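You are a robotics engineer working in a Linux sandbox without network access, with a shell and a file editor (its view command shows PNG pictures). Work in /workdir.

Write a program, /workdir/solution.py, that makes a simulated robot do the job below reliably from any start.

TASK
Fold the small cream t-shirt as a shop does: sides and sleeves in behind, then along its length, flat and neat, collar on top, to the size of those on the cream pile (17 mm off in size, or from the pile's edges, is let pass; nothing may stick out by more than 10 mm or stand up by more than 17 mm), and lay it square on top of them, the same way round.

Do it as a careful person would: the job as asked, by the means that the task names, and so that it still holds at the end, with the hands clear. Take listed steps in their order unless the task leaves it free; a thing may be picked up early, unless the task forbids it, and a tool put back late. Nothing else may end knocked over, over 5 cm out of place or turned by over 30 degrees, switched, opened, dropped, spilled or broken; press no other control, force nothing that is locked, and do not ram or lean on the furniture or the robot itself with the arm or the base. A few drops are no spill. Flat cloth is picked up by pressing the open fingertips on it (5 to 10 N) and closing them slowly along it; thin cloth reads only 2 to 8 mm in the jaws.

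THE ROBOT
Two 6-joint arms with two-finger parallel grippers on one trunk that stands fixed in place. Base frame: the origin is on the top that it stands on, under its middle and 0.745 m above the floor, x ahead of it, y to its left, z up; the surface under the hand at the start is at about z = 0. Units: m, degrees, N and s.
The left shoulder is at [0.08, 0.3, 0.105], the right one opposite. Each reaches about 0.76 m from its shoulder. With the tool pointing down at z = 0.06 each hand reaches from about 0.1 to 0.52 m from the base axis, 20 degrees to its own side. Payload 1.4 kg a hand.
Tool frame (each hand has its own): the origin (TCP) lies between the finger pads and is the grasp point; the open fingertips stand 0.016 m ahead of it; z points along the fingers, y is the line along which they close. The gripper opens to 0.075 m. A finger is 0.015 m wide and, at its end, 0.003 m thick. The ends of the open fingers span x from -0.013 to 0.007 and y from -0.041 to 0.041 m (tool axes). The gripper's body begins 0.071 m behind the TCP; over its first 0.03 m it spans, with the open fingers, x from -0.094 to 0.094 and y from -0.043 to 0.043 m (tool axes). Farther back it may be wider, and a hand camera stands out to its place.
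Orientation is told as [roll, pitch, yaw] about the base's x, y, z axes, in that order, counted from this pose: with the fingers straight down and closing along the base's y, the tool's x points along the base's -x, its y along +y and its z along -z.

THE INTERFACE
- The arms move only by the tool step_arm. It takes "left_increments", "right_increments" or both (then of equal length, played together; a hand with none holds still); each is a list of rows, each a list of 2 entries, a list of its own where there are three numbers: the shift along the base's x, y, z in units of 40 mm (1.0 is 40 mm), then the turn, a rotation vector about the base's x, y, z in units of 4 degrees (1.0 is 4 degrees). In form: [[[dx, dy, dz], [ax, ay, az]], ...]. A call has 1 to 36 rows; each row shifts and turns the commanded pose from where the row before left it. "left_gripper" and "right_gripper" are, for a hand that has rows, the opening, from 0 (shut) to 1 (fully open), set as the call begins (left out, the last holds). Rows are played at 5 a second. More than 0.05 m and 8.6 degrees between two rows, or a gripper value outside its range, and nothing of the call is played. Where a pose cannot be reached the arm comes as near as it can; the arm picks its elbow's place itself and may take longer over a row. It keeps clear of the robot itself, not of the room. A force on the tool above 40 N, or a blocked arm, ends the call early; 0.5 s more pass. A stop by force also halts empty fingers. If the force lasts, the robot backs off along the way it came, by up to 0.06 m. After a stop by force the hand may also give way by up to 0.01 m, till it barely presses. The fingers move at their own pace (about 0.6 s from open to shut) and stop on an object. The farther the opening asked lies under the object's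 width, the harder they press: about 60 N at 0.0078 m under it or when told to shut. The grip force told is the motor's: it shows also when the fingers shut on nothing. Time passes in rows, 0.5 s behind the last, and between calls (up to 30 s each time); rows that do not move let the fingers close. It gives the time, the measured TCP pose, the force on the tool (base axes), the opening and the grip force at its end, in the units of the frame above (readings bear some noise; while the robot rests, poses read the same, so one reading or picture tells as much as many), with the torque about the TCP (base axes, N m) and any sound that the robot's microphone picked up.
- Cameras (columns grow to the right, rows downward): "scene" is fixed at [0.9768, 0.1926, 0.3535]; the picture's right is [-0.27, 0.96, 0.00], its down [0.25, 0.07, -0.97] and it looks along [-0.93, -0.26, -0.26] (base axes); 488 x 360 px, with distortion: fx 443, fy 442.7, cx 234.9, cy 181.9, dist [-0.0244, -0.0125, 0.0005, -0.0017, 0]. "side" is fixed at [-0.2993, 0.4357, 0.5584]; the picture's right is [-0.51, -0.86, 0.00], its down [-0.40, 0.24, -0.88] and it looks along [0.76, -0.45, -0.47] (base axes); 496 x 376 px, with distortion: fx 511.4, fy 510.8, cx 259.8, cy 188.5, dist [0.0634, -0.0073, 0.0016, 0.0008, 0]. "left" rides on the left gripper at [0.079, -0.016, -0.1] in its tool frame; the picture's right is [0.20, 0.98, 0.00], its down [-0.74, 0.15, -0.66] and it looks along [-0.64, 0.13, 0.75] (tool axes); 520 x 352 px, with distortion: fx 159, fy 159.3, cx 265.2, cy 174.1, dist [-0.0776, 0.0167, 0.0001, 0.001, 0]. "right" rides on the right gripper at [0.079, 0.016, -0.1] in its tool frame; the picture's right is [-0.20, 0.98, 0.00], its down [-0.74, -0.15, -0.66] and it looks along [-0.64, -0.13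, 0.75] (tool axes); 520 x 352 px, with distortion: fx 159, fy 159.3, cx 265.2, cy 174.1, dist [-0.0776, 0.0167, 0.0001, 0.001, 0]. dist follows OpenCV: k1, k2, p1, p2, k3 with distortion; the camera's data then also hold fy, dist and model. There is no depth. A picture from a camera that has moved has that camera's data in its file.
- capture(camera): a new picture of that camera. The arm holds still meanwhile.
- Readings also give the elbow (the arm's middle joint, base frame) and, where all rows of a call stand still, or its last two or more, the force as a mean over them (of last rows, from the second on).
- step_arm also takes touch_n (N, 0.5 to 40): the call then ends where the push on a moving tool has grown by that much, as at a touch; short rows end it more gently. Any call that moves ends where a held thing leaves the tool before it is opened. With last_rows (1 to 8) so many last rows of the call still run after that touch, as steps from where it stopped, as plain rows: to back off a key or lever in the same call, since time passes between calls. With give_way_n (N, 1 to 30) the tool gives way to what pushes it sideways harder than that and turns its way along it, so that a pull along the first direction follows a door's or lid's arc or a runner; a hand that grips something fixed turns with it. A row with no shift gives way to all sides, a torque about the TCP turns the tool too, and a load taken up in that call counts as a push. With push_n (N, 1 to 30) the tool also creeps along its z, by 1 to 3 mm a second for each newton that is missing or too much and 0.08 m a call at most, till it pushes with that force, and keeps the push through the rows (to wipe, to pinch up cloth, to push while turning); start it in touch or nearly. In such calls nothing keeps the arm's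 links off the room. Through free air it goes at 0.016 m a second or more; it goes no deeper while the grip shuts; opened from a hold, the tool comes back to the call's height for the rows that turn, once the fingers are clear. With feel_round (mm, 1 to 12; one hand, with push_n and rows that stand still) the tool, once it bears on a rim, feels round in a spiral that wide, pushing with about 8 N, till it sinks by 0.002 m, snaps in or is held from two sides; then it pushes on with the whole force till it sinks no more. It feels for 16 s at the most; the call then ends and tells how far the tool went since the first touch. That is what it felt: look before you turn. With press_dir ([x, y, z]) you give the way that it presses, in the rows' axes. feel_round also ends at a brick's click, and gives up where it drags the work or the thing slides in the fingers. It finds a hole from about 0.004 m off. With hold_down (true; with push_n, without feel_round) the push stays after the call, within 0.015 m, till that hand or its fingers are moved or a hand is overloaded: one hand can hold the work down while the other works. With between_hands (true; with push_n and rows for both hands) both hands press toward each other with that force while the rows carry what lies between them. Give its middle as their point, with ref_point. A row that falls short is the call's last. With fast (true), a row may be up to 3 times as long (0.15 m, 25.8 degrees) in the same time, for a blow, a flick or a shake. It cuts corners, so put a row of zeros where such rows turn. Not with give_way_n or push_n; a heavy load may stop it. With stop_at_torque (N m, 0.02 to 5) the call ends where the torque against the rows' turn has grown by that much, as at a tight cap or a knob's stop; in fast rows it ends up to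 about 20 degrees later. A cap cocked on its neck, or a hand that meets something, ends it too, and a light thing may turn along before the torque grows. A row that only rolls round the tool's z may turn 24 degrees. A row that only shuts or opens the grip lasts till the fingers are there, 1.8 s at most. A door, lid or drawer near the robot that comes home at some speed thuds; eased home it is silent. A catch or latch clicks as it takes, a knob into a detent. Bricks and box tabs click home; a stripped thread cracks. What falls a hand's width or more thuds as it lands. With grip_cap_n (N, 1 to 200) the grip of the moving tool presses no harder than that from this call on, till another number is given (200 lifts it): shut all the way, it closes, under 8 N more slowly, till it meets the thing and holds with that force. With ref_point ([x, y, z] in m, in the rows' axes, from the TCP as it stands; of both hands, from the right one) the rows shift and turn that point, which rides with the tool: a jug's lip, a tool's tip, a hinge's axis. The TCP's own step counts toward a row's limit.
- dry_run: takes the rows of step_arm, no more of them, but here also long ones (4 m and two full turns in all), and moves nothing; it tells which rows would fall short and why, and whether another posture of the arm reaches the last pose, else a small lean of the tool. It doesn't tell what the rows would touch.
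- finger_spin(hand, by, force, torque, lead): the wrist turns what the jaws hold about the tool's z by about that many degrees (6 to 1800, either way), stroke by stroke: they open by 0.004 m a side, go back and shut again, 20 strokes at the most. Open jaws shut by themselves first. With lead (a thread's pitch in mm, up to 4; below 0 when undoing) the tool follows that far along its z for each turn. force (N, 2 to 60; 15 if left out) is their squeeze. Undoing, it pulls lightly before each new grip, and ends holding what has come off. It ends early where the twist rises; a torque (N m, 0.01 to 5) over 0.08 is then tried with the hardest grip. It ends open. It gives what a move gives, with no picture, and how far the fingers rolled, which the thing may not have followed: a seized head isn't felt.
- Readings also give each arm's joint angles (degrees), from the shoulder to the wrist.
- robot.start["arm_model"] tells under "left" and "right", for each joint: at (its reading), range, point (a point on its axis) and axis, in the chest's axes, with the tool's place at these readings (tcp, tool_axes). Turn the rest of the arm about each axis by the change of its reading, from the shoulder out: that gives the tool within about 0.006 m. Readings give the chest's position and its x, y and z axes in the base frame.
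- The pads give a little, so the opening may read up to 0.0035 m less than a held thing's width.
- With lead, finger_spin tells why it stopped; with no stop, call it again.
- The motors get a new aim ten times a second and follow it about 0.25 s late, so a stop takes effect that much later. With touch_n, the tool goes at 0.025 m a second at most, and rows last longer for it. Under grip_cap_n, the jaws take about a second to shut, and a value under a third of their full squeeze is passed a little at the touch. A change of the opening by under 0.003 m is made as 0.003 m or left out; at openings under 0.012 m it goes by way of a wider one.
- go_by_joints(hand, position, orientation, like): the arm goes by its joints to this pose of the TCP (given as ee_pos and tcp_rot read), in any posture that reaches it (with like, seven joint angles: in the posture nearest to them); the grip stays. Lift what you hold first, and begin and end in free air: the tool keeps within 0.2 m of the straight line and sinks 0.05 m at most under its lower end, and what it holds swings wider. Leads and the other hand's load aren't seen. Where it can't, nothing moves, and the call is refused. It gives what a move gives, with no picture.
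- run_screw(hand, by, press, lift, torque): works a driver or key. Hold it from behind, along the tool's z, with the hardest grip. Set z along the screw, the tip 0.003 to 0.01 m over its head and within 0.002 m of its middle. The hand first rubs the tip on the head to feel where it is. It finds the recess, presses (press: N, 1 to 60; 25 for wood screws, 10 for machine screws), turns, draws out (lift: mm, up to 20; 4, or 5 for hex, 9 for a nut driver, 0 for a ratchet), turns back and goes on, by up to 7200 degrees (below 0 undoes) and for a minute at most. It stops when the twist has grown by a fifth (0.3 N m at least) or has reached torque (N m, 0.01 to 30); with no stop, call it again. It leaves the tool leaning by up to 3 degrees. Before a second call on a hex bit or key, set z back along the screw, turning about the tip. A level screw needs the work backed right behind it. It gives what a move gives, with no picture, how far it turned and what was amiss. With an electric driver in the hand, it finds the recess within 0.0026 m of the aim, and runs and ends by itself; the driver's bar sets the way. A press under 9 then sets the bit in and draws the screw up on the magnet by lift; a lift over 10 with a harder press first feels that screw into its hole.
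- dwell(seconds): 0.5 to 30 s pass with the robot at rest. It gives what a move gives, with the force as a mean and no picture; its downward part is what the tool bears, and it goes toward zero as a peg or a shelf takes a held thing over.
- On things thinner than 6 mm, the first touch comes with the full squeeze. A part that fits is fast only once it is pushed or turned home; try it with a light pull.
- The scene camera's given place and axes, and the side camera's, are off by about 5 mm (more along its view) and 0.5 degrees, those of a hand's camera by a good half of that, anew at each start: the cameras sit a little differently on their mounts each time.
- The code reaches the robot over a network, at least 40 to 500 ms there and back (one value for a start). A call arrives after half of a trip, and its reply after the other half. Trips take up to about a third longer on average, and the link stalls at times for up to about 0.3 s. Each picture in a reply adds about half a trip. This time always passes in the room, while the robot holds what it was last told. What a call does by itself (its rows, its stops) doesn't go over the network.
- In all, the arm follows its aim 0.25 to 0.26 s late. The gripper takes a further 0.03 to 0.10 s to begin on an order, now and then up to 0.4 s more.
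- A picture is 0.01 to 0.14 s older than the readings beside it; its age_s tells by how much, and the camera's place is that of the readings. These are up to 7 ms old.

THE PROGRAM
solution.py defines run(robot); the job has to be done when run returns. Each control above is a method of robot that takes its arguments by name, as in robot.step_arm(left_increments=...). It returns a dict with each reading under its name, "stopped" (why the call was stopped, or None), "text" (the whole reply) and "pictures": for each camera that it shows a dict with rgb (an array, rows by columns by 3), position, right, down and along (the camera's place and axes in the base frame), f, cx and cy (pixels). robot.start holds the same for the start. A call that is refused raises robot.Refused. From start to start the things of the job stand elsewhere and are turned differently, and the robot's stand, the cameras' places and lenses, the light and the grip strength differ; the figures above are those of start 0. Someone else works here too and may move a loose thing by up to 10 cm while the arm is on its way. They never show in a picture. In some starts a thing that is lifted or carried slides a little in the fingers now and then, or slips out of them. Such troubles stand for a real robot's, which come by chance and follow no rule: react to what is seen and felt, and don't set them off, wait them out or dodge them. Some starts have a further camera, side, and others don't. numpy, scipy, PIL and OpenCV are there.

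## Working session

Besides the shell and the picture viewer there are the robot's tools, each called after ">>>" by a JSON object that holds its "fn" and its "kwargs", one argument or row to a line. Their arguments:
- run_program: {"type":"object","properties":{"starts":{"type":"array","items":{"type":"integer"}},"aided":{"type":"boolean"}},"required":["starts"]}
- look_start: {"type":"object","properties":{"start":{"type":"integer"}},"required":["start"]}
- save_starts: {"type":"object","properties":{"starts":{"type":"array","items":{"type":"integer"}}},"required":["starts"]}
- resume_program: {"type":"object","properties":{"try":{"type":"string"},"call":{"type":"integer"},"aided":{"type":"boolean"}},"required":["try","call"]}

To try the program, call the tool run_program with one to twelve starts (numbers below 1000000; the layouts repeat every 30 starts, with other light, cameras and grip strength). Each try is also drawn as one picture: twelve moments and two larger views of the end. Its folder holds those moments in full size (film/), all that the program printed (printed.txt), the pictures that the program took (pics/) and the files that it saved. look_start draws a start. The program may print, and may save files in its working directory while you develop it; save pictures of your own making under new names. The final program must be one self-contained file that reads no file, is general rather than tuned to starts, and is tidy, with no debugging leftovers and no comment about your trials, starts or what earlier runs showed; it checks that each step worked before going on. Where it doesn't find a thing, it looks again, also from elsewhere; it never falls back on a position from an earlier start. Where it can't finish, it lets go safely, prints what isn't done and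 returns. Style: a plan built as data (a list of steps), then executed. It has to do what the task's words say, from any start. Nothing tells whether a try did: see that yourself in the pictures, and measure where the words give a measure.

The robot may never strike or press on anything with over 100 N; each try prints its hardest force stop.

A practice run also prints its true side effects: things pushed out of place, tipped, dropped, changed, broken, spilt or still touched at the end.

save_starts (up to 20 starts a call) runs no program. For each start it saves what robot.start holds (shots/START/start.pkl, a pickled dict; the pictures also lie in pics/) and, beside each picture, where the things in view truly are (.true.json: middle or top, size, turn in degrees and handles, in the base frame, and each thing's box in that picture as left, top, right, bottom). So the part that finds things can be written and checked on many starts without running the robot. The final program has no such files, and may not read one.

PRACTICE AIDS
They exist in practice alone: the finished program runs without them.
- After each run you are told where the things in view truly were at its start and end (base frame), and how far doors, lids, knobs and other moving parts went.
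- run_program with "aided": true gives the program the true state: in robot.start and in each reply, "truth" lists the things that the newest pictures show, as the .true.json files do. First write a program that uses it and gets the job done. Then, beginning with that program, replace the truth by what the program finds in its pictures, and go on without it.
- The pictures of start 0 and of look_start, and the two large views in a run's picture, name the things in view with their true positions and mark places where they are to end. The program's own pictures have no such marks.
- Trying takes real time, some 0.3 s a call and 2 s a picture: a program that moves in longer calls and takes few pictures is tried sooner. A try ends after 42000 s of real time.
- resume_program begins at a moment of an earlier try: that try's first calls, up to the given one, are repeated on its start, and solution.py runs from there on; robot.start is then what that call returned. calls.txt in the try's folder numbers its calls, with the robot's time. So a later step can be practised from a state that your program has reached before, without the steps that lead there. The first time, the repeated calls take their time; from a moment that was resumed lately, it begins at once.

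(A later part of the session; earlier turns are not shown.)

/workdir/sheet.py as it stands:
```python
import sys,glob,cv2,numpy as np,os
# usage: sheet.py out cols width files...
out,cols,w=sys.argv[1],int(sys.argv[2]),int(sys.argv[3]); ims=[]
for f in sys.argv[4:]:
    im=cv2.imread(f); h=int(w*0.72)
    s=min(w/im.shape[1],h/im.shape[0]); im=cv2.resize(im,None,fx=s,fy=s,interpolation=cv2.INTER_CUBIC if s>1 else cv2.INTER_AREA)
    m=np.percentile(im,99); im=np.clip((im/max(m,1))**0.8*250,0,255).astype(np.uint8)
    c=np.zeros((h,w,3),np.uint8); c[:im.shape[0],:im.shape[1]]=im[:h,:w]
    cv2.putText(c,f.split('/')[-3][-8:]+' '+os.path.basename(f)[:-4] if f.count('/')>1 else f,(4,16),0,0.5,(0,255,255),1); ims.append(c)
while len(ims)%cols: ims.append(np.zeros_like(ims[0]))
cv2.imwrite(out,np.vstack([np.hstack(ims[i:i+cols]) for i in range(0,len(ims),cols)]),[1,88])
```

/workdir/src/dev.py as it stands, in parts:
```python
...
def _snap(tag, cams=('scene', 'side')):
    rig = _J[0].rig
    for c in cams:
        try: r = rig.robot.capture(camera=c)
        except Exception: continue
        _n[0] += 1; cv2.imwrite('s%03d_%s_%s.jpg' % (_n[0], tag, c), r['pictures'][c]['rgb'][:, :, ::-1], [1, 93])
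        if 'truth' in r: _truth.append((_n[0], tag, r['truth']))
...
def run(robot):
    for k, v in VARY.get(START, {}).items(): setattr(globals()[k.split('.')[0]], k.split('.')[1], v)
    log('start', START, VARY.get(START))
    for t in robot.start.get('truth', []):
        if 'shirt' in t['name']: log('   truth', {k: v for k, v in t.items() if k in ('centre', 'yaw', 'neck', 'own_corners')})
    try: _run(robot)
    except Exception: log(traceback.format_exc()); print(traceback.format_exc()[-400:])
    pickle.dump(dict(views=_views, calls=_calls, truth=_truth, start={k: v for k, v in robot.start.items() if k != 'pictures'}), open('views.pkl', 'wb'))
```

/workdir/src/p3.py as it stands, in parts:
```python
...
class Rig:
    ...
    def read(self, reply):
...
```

View /workdir/v/a.jpg

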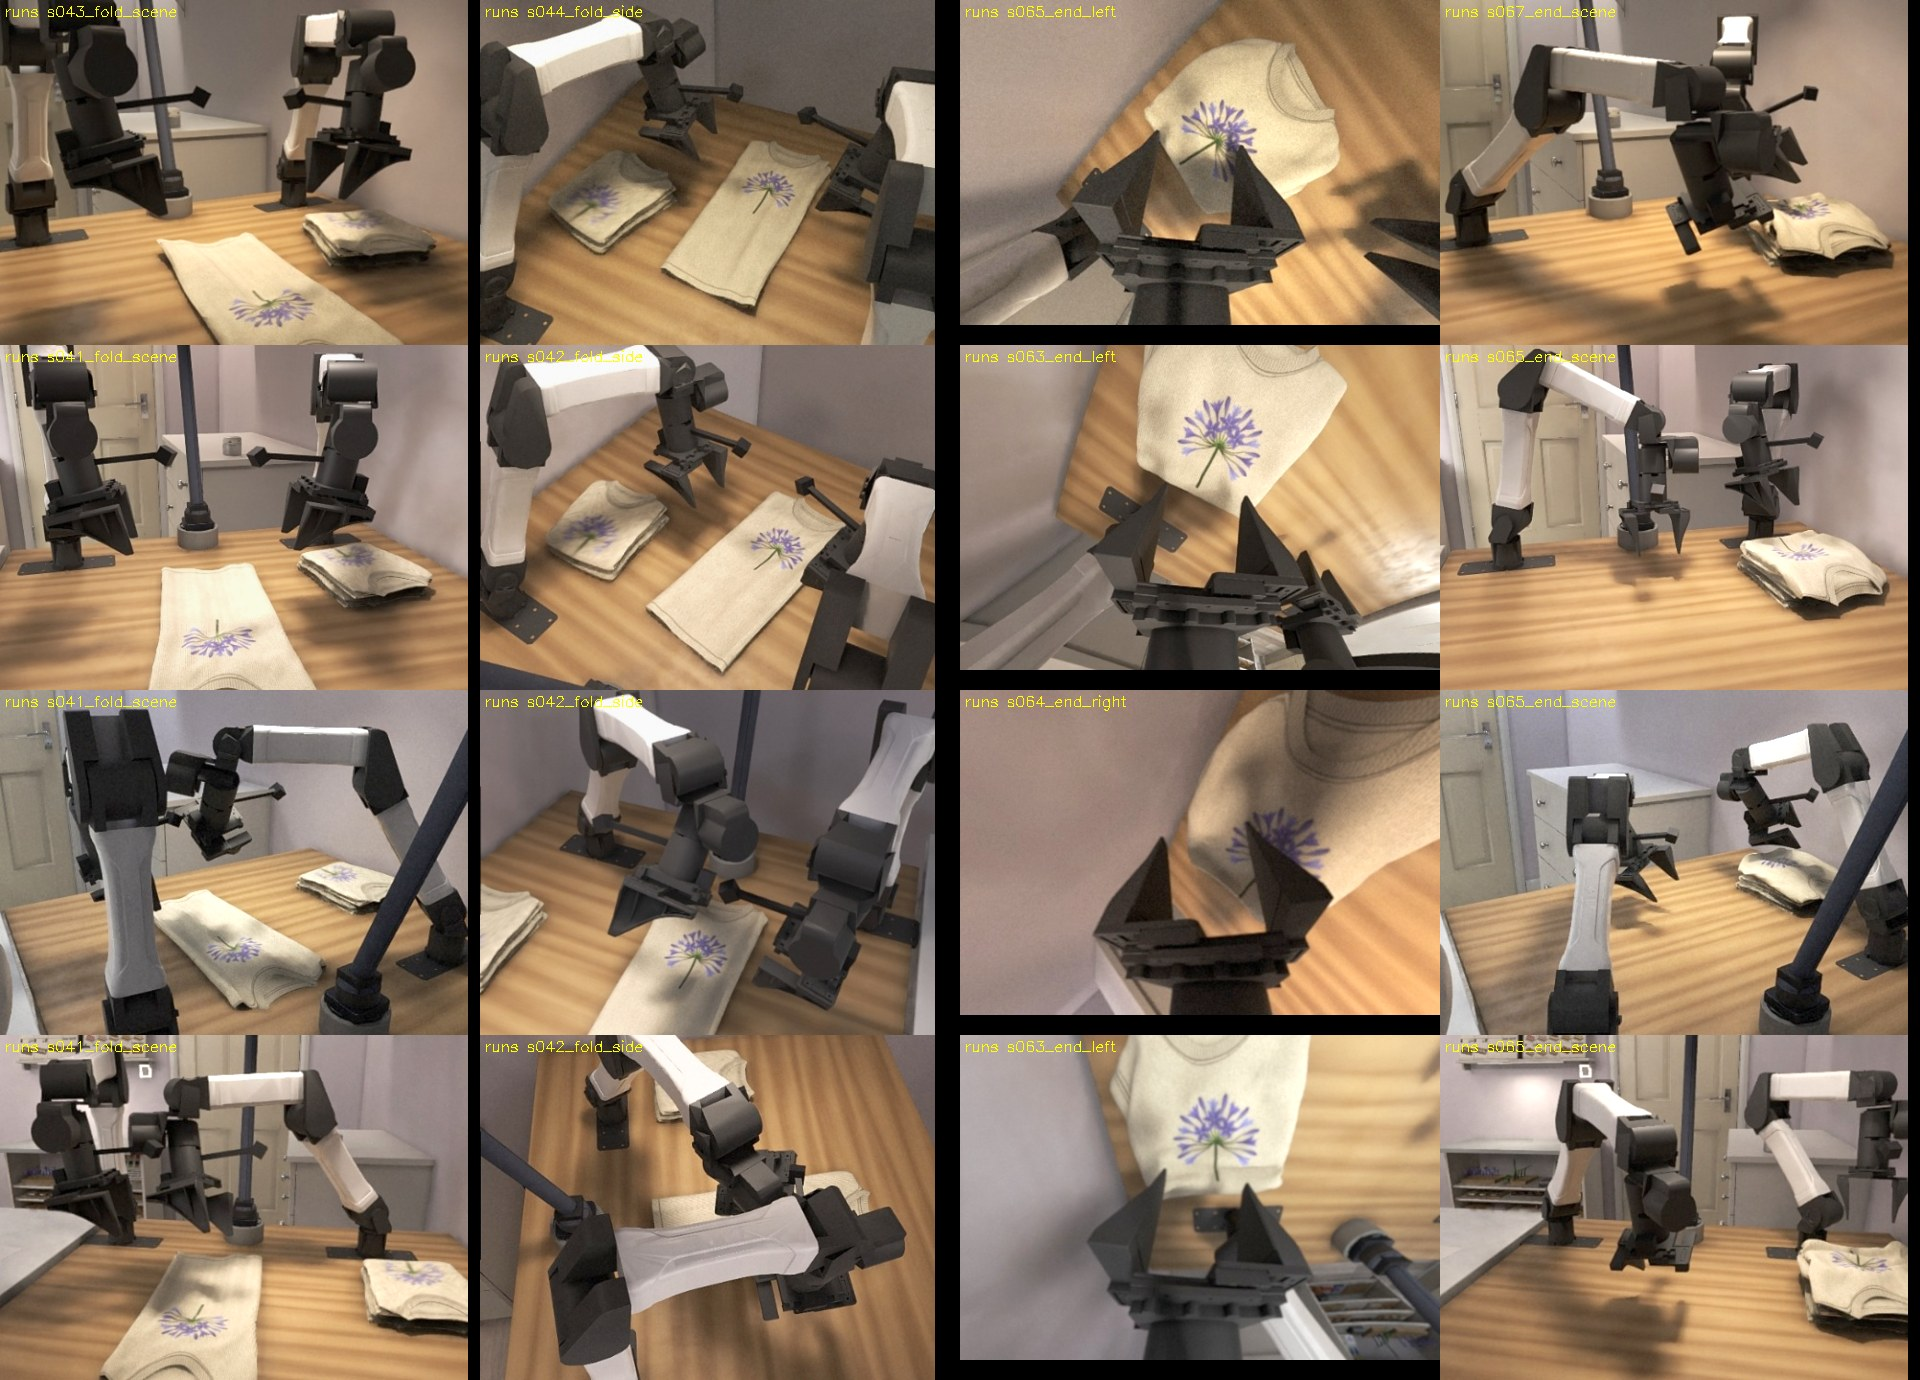

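```bash
cd /workdir && sed -i "s|f.split('/')\[-3\]\[-8:\]+' '+|f.split('/')[-2][-7:]+' '+|" sheet.py && python sheet.py v/a.jpg 4 480 $(for s in 1 9; do ls runs/012_start$s/s*_{held,gone}_s*.jpg | sort | tail -8; done) && cat > res.py <<'E'
import pickle,sys,glob,numpy as np
np.set_printoptions(precision=0,suppress=True,linewidth=220)
for d in sys.argv[1:]:
    D=pickle.load(open(d+'/views.pkl','rb'))
    T=[t for t in D['truth'] if t[1]=='end']
    th={(x['name'],x['centre'][2]):x for t in T for x in t[2]}
    if not T: print(d,'no end'); continue
    sh=[x for x in th.values() if 'neck' in x][0]; pl=max([x for x in th.values() if 'folded' in x['name']]+[x for x in D['start']['truth'] if 'folded' in x['name']],key=lambda x:x['centre'][2])
    a=np.radians(pl['yaw']+270); al=np.array([np.cos(a),np.sin(a),0]); ac=np.cross([0,0,1],al); M=np.array([ac,al,[0,0,1]]); c=np.array(pl['centre'])*[1,1,0]; f=lambda p:(np.array(p)-c)@M.T*1e3
    print(d[5:],'c',f(sh['centre']),'top',sh['top_z'],'neck',f(sh['neck']),'corn',*f(sh['corners']),'own',*f(sh['own_corners']))
E
python res.py runs/012_start{1,9,12,18,6}; python -c "
import pickle;D=pickle.load(open('/workdir/runs/012_start1/views.pkl','rb'));print([x for x in D['truth'][-1][2] if 'shirt' in x['name']])"
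```

```text
012_start1 c [-8.  3. 53.] top 0.083 neck [ -27. -118.   41.] corn [-129.  -70.   16.] [-85. 111.  65.] [92. 88. 58.] [  92. -112.   42.] own [-100.  -46.    4.] [ 94. -55.  48.] [-20. -59.  46.] [-53. -64.  43.]
012_start9 c [-12.  -6.  50.] top 0.071 neck [  -9. -122.   25.] corn [  99. -121.   44.] [-154.  -64.    6.] [-95.  94.  54.] [92. 92. 55.] own [-87. -58.   5.] [ 41. -76.  49.] [-28. -69.  45.] [-86. -65.  42.]
012_start12 c [-15.  14.  54.] top 0.086 neck [  -2. -117.   43.] corn [ 102. -102.   38.] [ -91. -101.   45.] [-94. 106.  52.] [ 83. 106.  49.] own [-89. -16.   2.] [ 47. -44.  48.] [ -9. -50.  43.] [-116.  -31.    1.]
012_start18 c [-13.  21.  50.] top 0.083 neck [ -15. -108.   43.] corn [  94. -100.   47.] [-157.  -43.    5.] [-97. 122.  63.] [ 95. 103.  43.] own [-86.  -8.   6.] [ 48. -44.  46.] [ -5. -22.  46.] [-96. -38.  39.]
012_start6 c [-1.  5. 53.] top 0.077 neck [ -29. -111.   43.] corn [  61. -128.   43.] [-132.  -44.   13.] [-50. 118.  57.] [111.  82.  51.] own [-107.  -51.   29.] [ 94. -93.  60.] [-30. -61.  46.] [-61. -58.  44.]
[{'name': 'small cream t-shirt', 'centre': [0.363, 0.258, 0.053], 'corners': [[0.467, 0.354, 0.016], [0.281, 0.361, 0.065], [0.254, 0.185, 0.058], [0.446, 0.13, 0.042]], 'top_z': 0.083, 'own_corners': [[0.436, 0.332, 0.004], [0.391, 0.143, 0.048], [0.426, 0.252, 0.046], [0.44, 0.282, 0.043]], 'lies_open': 0.33, 'neck': [0.485, 0.242, 0.041]}, {'name': 'folded cream t-shirt', 'centre': [0.364, 0.249, 0.031], 'size': [0.189, 0.229, 0.021], 'yaw': -106.0, 'tilt': 0, 'foot_top_z': [0.021, 0.042]}, {'name': 'folded cream t-shirt', 'centre': [0.36, 0.242, 0.01], 'size': [0.189, 0.229, 0.021], 'yaw': -109.0, 'tilt': 0, 'foot_top_z': [-0.002, 0.022]}]
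```

View /workdir/v/a.jpg

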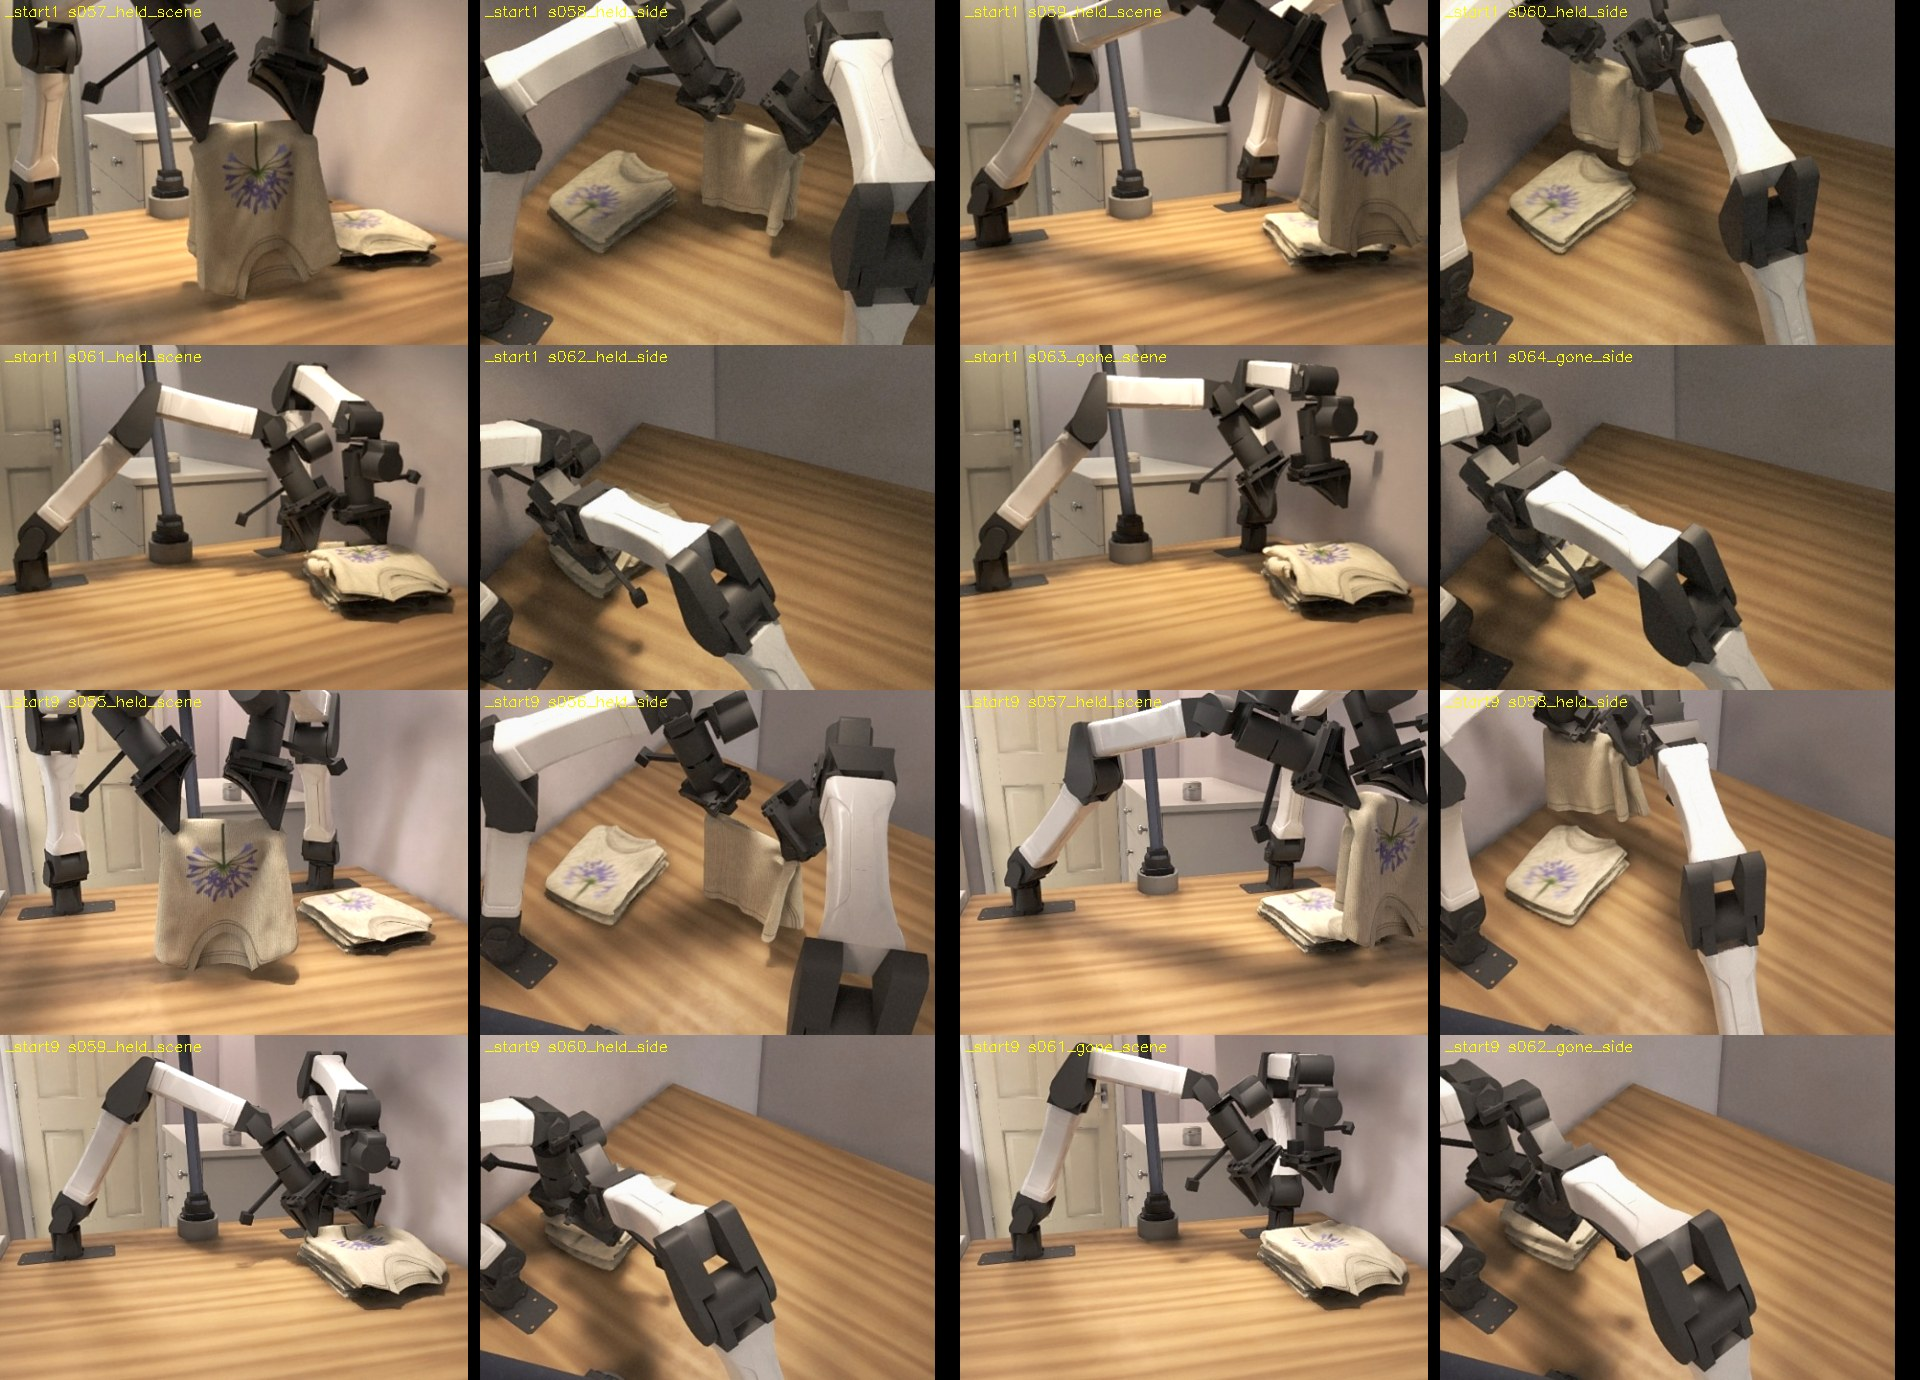

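```bash
cd /workdir && cat > hang.py <<'E'
import pickle,sys,numpy as np
np.set_printoptions(precision=0,suppress=True,linewidth=220)
for d in sys.argv[1:]:
    D=pickle.load(open(d+'/views.pkl','rb')); T={}
    for n,tag,t in D['truth']:
        for x in t:
            if 'neck' in x and (not T or list(T.values())[-1][1]!=x): T[n]=(tag,x)
    pl=max([x for x in D['start']['truth'] if 'folded' in x['name']],key=lambda x:x['centre'][2]); print(d)
    L=list(T.items()); k=max(i for i,(n,(tag,x)) in enumerate(L) if x['top_z']<.04 and x['centre'][2]<.02)
    for i,(n,(tag,sh)) in enumerate(L[k:]):
        if i<2:
            s0=L[k][1][1]; C=np.array(s0['corners']); N=np.array(s0['neck']); o=np.argsort(np.linalg.norm(C-N,axis=1)); al=(C[o[2:]].mean(0)-N)*[1,1,0]; al/=np.linalg.norm(al); c=(N+.226*al)*[1,1,0]
        else: a=np.radians(pl['yaw']+270); al=np.array([np.cos(a),np.sin(a),0]); c=np.array(pl['centre'])*[1,1,0]
        M=np.array([np.cross([0,0,1],al),al,[0,0,1]]); f=lambda p:(np.array(p)-c)@M.T*1e3
        print(' ',n,tag,'c',f(sh['centre']),'top',sh['top_z'],'neck',f(sh['neck']),'own',*f(sh['own_corners']),'corn',*f(sh['corners']))
E
python hang.py runs/012_start{1,9,18} | cut -c1-250; grep -A30 "along its length" runs/012_start9/log.txt | grep -v "fit" | cut -c1-170; grep CUT runs/012_start*/log.txt | cut -c1-330
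```

```text
runs/012_start1
  39 gone c [ -1. -31.   7.] top 0.028 neck [  -0. -226.    2.] own [-40. 195.   2.] [ 53. 193.   1.] [ -45. -157.    5.] [  29. -136.    1.] corn [-101. -208.    3.] [-94. 196.   9.] [ 94. 192.  28.] [  88. -219.   11.]
  57 held c [-12.   5. 135.] top 0.247 neck [-27. -12.  19.] own [-66.  13.  34.] [57. 19. 47.] [-38.   4.  66.] [-20.  22.  69.] corn [-109.  -60.   54.] [-90.  44.  68.] [72. 70. 65.] [ 79. -31.  27.]
  58 held c [ 242. -135.  135.] top 0.247 neck [ 224. -151.   19.] own [ 190. -118.   34.] [ 312. -134.   47.] [ 217. -133.   66.] [ 237. -118.   69.] corn [ 134. -181.   54.] [172. -83.  68.] [336. -86.  65.] [ 325. -186.   27.]
  59 held c [  -2. -130.  174.] top 0.288 neck [  -8. -148.   58.] own [ -91. -114.   70.] [  75. -119.   91.] [ -16. -130.  104.] [ -38. -124.   95.] corn [-114. -170.   88.] [-92. -90. 103.] [ 90. -67. 110.] [  90. -182.   73.]
  60 held c [  -2. -130.  174.] top 0.288 neck [  -8. -148.   58.] own [ -91. -114.   70.] [  75. -119.   91.] [ -16. -130.  104.] [ -38. -124.   95.] corn [-114. -170.   88.] [-92. -90. 103.] [ 89. -67. 110.] [  90. -182.   73.]
  61 held c [-8.  4. 53.] top 0.082 neck [ -27. -118.   41.] own [-101.  -46.    5.] [ 94. -55.  49.] [-20. -59.  46.] [-53. -64.  43.] corn [-129.  -70.   17.] [-100.   97.   52.] [96. 70. 53.] [  93. -112.   44.]
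  63 gone c [-8.  3. 53.] top 0.083 neck [ -27. -118.   41.] own [-100.  -46.    4.] [ 94. -55.  48.] [-20. -59.  46.] [-53. -64.  43.] corn [-129.  -70.   16.] [-85. 111.  65.] [92. 88. 58.] [  92. -112.   42.]
runs/012_start9
  37 gone c [ -5. -32.   7.] top 0.023 neck [  -0. -226.    2.] own [-40. 197.   2.] [ 34. 195.   1.] [ -41. -150.    6.] [  18. -153.    1.] corn [-114. -204.    5.] [-96. 199.   7.] [ 96. 194.  13.] [  97. -217.   14.]
  55 held c [-16.   3. 134.] top 0.246 neck [-12. -19.  15.] own [-61.  15.  39.] [42. 16. 53.] [-25.   5.  61.] [-50.   5.  51.] corn [-116.  -62.   50.] [-91.  47.  46.] [76. 62. 69.] [ 88. -37.  32.]
  56 held c [309. -34. 134.] top 0.246 neck [320. -52.  15.] own [262. -31.  39.] [362.  -5.  53.] [301. -34.  61.] [276. -38.  51.] corn [ 232. -123.   50.] [225. -11.  46.] [380.  48.  68.] [421. -45.  33.]
  57 held c [  -9. -134.  171.] top 0.285 neck [   3. -157.   51.] own [ -98. -109.   75.] [  37. -149.   94.] [ -19. -119.  106.] [ -76. -116.   80.] corn [  97. -188.   70.] [-139. -156.   91.] [-100.  -83.   86.] [  75. -108.   96.]
  58 held c [  -9. -134.  171.] top 0.285 neck [   4. -156.   51.] own [ -97. -109.   75.] [  38. -148.   94.] [ -20. -119.  106.] [ -76. -117.   80.] corn [  97. -188.   70.] [-139. -155.   91.] [-100.  -83.   86.] [  76. -108.   96.]
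  59 held c [-12.  -6.  50.] top 0.076 neck [  -9. -124.   28.] own [-88. -58.   6.] [ 41. -75.  50.] [-28. -68.  45.] [-86. -65.  42.] corn [ 100. -120.   47.] [-153.  -64.    7.] [-97.  90.  47.] [90. 81. 66.]
  60 held c [-12.  -6.  50.] top 0.076 neck [  -9. -124.   28.] own [-87. -58.   6.] [ 41. -75.  50.] [-28. -68.  45.] [-86. -65.  42.] corn [ 100. -120.   47.] [-153.  -64.    7.] [-97.  90.  47.] [90. 81. 66.]
  61 gone c [-12.  -6.  50.] top 0.071 neck [  -9. -122.   25.] own [-87. -58.   5.] [ 41. -76.  49.] [-28. -69.  45.] [-86. -65.  42.] corn [  99. -121.   44.] [-154.  -64.    6.] [-95.  94.  54.] [92. 92. 55.]
runs/012_start18
  37 gone c [ -3. -32.   7.] top 0.021 neck [   0. -226.    2.] own [-44. 197.   2.] [ 37. 194.   1.] [ -43. -159.   10.] [  16. -152.    1.] corn [  99. -214.    5.] [-109. -207.    1.] [-96. 200.  10.] [ 96. 194.   3.]
  55 held c [-25.   3. 139.] top 0.257 neck [-19. -27.  22.] own [-110.   16.   31.] [35.  6. 61.] [-33.  24.  73.] [-68.  -2.  58.] corn [ 88. -31.  43.] [-136.  -44.   46.] [-110.   47.   44.] [68. 52. 72.]
  56 held c [360. -60. 139.] top 0.257 neck [366. -89.  22.] own [274. -41.  31.] [420. -61.  61.] [354. -41.  73.] [317. -61.  57.] corn [473. -97.  43.] [ 249. -102.   45.] [276. -10.  45.] [453. -14.  72.]
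  57 held c [  -7. -119.  185.] top 0.29 neck [ -14. -147.   69.] own [-118.  -79.   94.] [  42. -116.  101.] [ -2. -93. 113.] [ -83. -114.  108.] corn [  94. -157.   78.] [-125. -167.  111.] [-117.  -69.  100.] [ 75. -77. 108.]
  58 held c [  -7. -119.  185.] top 0.29 neck [ -14. -146.   69.] own [-118.  -78.   94.] [  41. -116.  101.] [ -2. -93. 113.] [ -83. -112.  108.] corn [  94. -156.   78.] [-125. -167.  111.] [-117.  -68.  100.] [ 74. -76. 108.]
  59 held c [-13.  21.  51.] top 0.085 neck [ -15. -108.   43.] own [-87.  -8.   6.] [ 48. -44.  47.] [ -5. -22.  46.] [-96. -38.  40.] corn [ 94. -99.  48.] [-156.  -43.    5.] [-105.  108.   49.] [ 94. 103.  47.]
  60 held c [-13.  21.  51.] top 0.085 neck [ -15. -108.   43.] own [-86.  -8.   6.] [ 48. -44.  47.] [ -5. -22.  46.] [-96. -38.  40.] corn [ 94. -99.  48.] [-156.  -43.    5.] [-105.  108.   49.] [ 94. 103.  47.]
  61 gone c [-13.  21.  50.] top 0.083 neck [ -15. -108.   43.] own [-86.  -8.   6.] [ 48. -44.  46.] [ -5. -22.  46.] [-96. -38.  39.] corn [  94. -100.   47.] [-157.  -43.    5.] [-97. 122.  63.] [ 95. 103.  43.]
== fold the shirt along its length on to the pile
t107 w418 n11 open=0.05 tips [382.7  39.4  61.2] [ 356.1 -115.8   62.3] gap [49.9 49.7] Fz -0.4 -0.2 
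      miss [ 1.6 -1.2  3.2] [-3.7 -5.5  4.3] dq [0.6 1.8]
t109 w421 n5 tips [381.5  42.5  32.6] [ 358.7 -111.1   35.6] gap [49.9 49.7] Fz 0.6 0.4 
      miss [ 0.3  1.7 -0.4] [0.1 0.5 2.6] dq [0.3 0.5]
t111 w428 n4 tips [380.2  41.6  15.2] [ 358.2 -109.8   16.5] gap [49.9 49.7] Fz 0.6 1.2 
      miss [-1.1  0.5 -0.8] [-0.5  1.5  0.5] dq [0.5 0.3]
t114 w455 n8 push=7.0 tips [380.5  40.8   8.1] [ 361.1 -105.6   11.6] gap [49.9 49.7] Fz 7.0 7.4 
t120 w604 n6 push=7.0 open=0.0 tips [383.   37.9   8.6] [ 366.7 -101.7   11.5] gap [5.2 6.2] Fz 8.2 7.8 
t122 w636 n3 tips [381.   39.6  14.8] [ 363.2 -103.1   12.9] gap [5.2 6.2] Fz 0.4 1.8 
t125 w725 n14 tips [373.8  51.4 230.3] [ 355.2 -101.1  231.4] gap [4.9 6.2] Fz -0.9 -1.6 
      miss [-3.5 -0.4 -3.1] [-6.8 -6.7 -2.4] dq [1.1 2.6]
t130 w805 n21 tips [412.6 367.4 263.9] [428.8 220.4 264.5] gap [4.9 6. ] Fz 0.7 -2.1 
      miss [-0.  -0.3 -1.4] [-3.9 -1.7 -0.5] dq [1.1 1.8]
t135 w896 n21 tips [203.1 341.9  63.6] [223.1 195.4  63.6] gap [4.9 6. ] Fz 3.0 1.8 
      miss [11.8  4.7  6.9] [11.5  3.7  7.1] dq [2.  1.8]
t136 w924 n3 open=0.028 tips [197.1 340.8  60.8] [219.3 194.5  61.8] gap [27.8 28.1] Fz 0.6 -0.2 
t138 w951 n7 tips [187.  335.7 140. ] [205.1 169.1 127.1] gap [27.8 28.1] Fz -1.5 -1.8 
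      miss [-4.4 -0.5  0.1] [-1.6 -0.9 -6.8] dq [1.1 0.8]
== check the result
t142 w954 n14 open=0.075 tips [230.5 259.8 138.2] [233.2  -3.1  70.8] gap [74.9 74.9] Fz 0.8 -0.2 
      miss [-1.7  0.3  0.2] [-4.4 -2.8  1.5] dq [1.4 1.8]
runs/012_start18/log.txt:t111 w448 n21 open=0.075 tips [350.1 108.8 162.2] [467.7 -35.9 172.2] gap [74.8 75. ] Fz -8.8 0.8 CUT stopped in row 16 (left hand): the arm was blocked (forearm on the other arm); the commanded pose is now the measured one stops so far: 1 / stopped in row 16 (left hand): the arm was blocked (forearm on 
runs/012_start18/log.txt:t113 w450 n20 open=0.075 tips [360.2 113.5 150.4] [503.9 -11.5 183.6] gap [74.8 75. ] Fz -23.9 4.4 CUT stopped in row 6 (left hand): the arm was blocked (forearm on the other arm); the commanded pose is now the measured one stops so far: 2 / stopped in row 6 (left hand): the arm was blocked (forearm on t
runs/012_start18/log.txt:t115 w451 n21 open=0.075 tips [366.8 123.6 137.5] [513.8   1.5 165. ] gap [74.8 75. ] Fz -19.5 1.8 CUT stopped in row 4 (left hand): the arm was blocked (forearm on the other arm); the commanded pose is now the measured one stops so far: 3 / stopped in row 4 (left hand): the arm was blocked (forearm on t
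runs/012_start18/log.txt:t117 w454 n18 open=0.075 tips [358.4 141.2 135.5] [524.3  33.5 176.2] gap [74.8 75. ] Fz -19.5 1.9 CUT stopped in row 5 (left hand): the arm was blocked (forearm on the other arm); the commanded pose is now the measured one stops so far: 4 / stopped in row 5 (left hand): the arm was blocked (forearm on t
runs/012_start18/log.txt:t118 w455 n18 open=0.075 tips [364.8 143.7 136.6] [532.6  39.2 181.4] gap [74.8 75. ] Fz -18.5 1.7 CUT stopped in row 4 (left hand): the arm was blocked (forearm on the other arm); the commanded pose is now the measured one stops so far: 5 / stopped in row 4 (left hand): the arm was blocked (forearm on t
runs/012_start18/log.txt:t120 w456 n21 open=0.075 tips [365.7 151.  138.4] [533.6  44.2 184.9] gap [74.8 75. ] Fz -23.8 0.3 CUT stopped in row 4 (left hand): the arm was blocked (forearm on the other arm); the commanded pose is now the measured one stops so far: 6 / stopped in row 4 (left hand): the arm was blocked (forearm on t
runs/012_start18/log.txt:t124 w460 n23 open=0.05 tips [277.3  31.9  69. ] [522.4  22.6 159.4] gap [49.8 50. ] Fz -10.0 -1.7 CUT stopped in row 11 (left hand): the force on the tool passed its limit at 51 N (the readings are from after the stop) (forearm on the other arm); the commanded pose is now the measured one stops so far: 
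runs/012_start20/log.txt:t22 w20 n27 open=0.045 tips [339.1  57.3 200.1] [ 276.1 -120.1   95.1] gap [45. 45.] Fz -1.7 0.4 CUT None left hand out of reach, approached as far as the arm can: row 28 (row 28: the arm would meet the other arm; short by 0.008 m and 2.0 degrees)
runs/012_start20/log.txt:t75 w319 n19 open=0.045 tips [322.6 191.1 168.6] [424.7  49.6 221. ] gap [44.8 45. ] Fz -1.8 2.1 CUT None right hand out of reach, approached as far as the arm can: row 6 (row 6: the arm would meet the other arm; short by 0.006 m and 1.0 degrees)
runs/012_start20/log.txt:t76 w321 n17 open=0.045 tips [322.5 191.2 168.7] [424.   49.9 220.7] gap [44.8 45. ] Fz -3.2 2.4 CUT None left hand out of reach, approached as far as the arm can: row 1 (row 1: the arm would meet the other arm; short by 0.014 m and 4.0 degrees) / right hand out of reach, approached as far as the arm can
runs/012_start20/log.txt:t77 w322 n23 open=0.045 tips [316.4 190.3 171.5] [413.3  45.3 224.7] gap [44.8 45. ] Fz -2.9 2.2 CUT None left hand out of reach, approached as far as the arm can: row 1 (row 1: the arm would meet the other arm; short by 0.015 m and 4.0 degrees)
runs/012_start20/log.txt:t82 w326 n29 tips [355.6 184.2 131.7] [409.1  48.1 217. ] gap [44.8 45. ] Fz -0.3 -0.1 CUT stopped in row 16 (left hand): the force on the tool passed its limit at 42 N (the readings are from after the stop) (hand on the other arm); the commanded pose is now the measured one stops so far: 1, the hardest 
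runs/012_start20/log.txt:t86 w330 n29 tips [372.6 185.6 103.5] [420.4  51.1 198.5] gap [44.8 45. ] Fz -10.5 10.8 CUT None left hand out of reach, approached as far as the arm can: row 11 (row 11: the arm would meet the other arm; short by 0.008 m and 1.0 degrees) / stops so far: 1, the hardest at 42 N
runs/012_start20/log.txt:t88 w332 n30 tips [369.6 187.4 104. ] [430.   46.9 200.8] gap [44.8 45. ] Fz -1.7 2.6 CUT stopped in row 2 (left hand): the arm was blocked (hand on the other arm); the commanded pose is now the measured one stops so far: 2, the hardest at 42 N / stopped in row 2 (left hand): the arm was blocked (hand on
runs/012_start20/log.txt:t91 w335 n31 tips [381.1 182.2 105.7] [430.8  44.  205.2] gap [44.8 45. ] Fz -4.3 2.9 CUT None right hand out of reach, approached as far as the arm can: row 4 (row 4: the arm would meet the other arm; short by 0.011 m and 3.0 degrees) / stops so far: 2, the hardest at 42 N
runs/012_start20/log.txt:t93 w338 n31 tips [388.2 179.5 108.3] [434.5  41.7 208.3] gap [44.8 45. ] Fz -6.4 4.7 CUT None right hand out of reach, approached as far as the arm can: row 1 (row 1: the arm would meet the other arm; short by 0.011 m and 3.0 degrees) / stops so far: 2, the hardest at 42 N
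runs/012_start20/log.txt:t117 w366 n18 open=0.075 tips [358.8 186.1 106.6] [420.7  44.7 139.2] gap [75.1 74.5] Fz 0.1 0.3 CUT None left hand out of reach, approached as far as the arm can: row 6 (row 6: the arm would meet the other arm; short by 0.011 m and 2.0 degrees) / right hand out of reach, approached as far as the arm can
runs/012_start20/log.txt:t118 w367 n13 open=0.075 tips [383.1 189.9 127.4] [403.3  61.  150.1] gap [75.1 74.5] Fz 0.1 1.7 CUT None left hand out of reach, approached as far as the arm can: row 3 (row 3: the arm would meet the other arm; short by 0.01 m and 2.0 degrees) / right hand out of reach, approached as far as the arm can:
runs/012_start20/log.txt:t120 w368 n11 open=0.075 tips [395.2 191.5 125.9] [401.4  63.8 145.9] gap [75.1 74.5] Fz -0.4 -0.4 CUT None right hand out of reach, approached as far as the arm can: row 1 (row 1: the arm would meet the other arm; short by 0.029 m and 2.0 degrees) / stops so far: 2, the hardest at 42 N
runs/012_start20/log.txt:t134 w378 n29 open=0.075 tips [454.   21.3 233.1] [ 339.  -362.7  221.5] gap [75.1 74.5] Fz -1.8 2.1 CUT None left hand out of reach, approached as far as the arm can: row 16 (row 16: joint 4 at its end (1 is at the shoulder); short by 0.005 m and 1.0 degrees) / stops so far: 2, the hardest at 42 N
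```

```bash
cd /workdir && cat > crop.py <<'E'
# crop.py out cols size run:tag:index ...  -> crops around the shirt (truth centre) from the fixed cameras
import sys,glob,pickle,json,cv2,numpy as np
out,cols,size=sys.argv[1],int(sys.argv[2]),int(sys.argv[3]); ims=[]
for spec in sys.argv[4:]:
    run,tag,idx=spec.split(':')[:3]; d='runs/'+run.replace('s','_start'); D=pickle.load(open(d+'/views.pkl','rb'))
    for cam in (spec.split(':')[3:] or ('scene','side')):
        fs=sorted(glob.glob(f'{d}/s*_{tag}_{cam}.jpg'))
        if not fs: continue
        f=fs[int(idx)]; n=int(f.split('/')[-1][1:4]); im=cv2.imread(f)
        T=[x for m,_,t in D['truth'] if abs(m-n)<=1 for x in t if 'neck' in x]; c=np.array(T[0]['centre']); p=D['cams'][cam]
        l=(c-p['position'])@np.array([p['right'],p['down'],p['along']]).T; u=l[:2]/l[2]*p['f']+[p['cx'],p['cy']]; h=(0.17 if tag in('held','end','gone') else .26)*p['f']/l[2]
        s=size/(2*h); im=cv2.warpAffine(im,np.array([[s,0,size/2-s*u[0]],[0,s,size/2-s*u[1]]]),(size,size),flags=cv2.INTER_CUBIC)
        im=np.clip((im/np.percentile(im,99))**.85*250,0,255).astype(np.uint8); cv2.putText(im,f'{run} {n} {tag}',(4,16),0,.5,(0,255,255),1); ims.append(im)
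while len(ims)%cols: ims.append(0*ims[0])
cv2.imwrite(out,np.vstack([np.hstack(ims[i:i+cols]) for i in range(0,len(ims),cols)]),[1,88])
E
python - <<'E'
import pickle,glob,json
for d in glob.glob('/workdir/runs/012_start*'):
    D=pickle.load(open(d+'/views.pkl','rb')); s=int(d.split('start')[1]); P=pickle.load(open(f'/workdir/shots/{s}/start.pkl','rb'))['pictures']
    import numpy as np
    D['cams']={c:{k:(np.array(v) if k=='position' else v) for k,v in p.items() if k!='rgb'} for c,p in P.items()}; pickle.dump(D,open(d+'/views.pkl','wb'))
s=open('/workdir/src/dev.py').read()
s=s.replace("dict(views=_views,","dict(cams={c: {k: np.array(v) for k, v in p.items() if k != 'rgb'} for c, p in robot.start['pictures'].items()}, views=_views,")
open('/workdir/src/dev.py','w').write(s)
E
python crop.py v/a.jpg 4 440 012s1:held:-3:side 012s9:held:-3:side 012s12:held:-3 012s12:held:-2 012s18:held:-3 012s6:held:-3 012s6:held:-2
```

```text
(no output)
```

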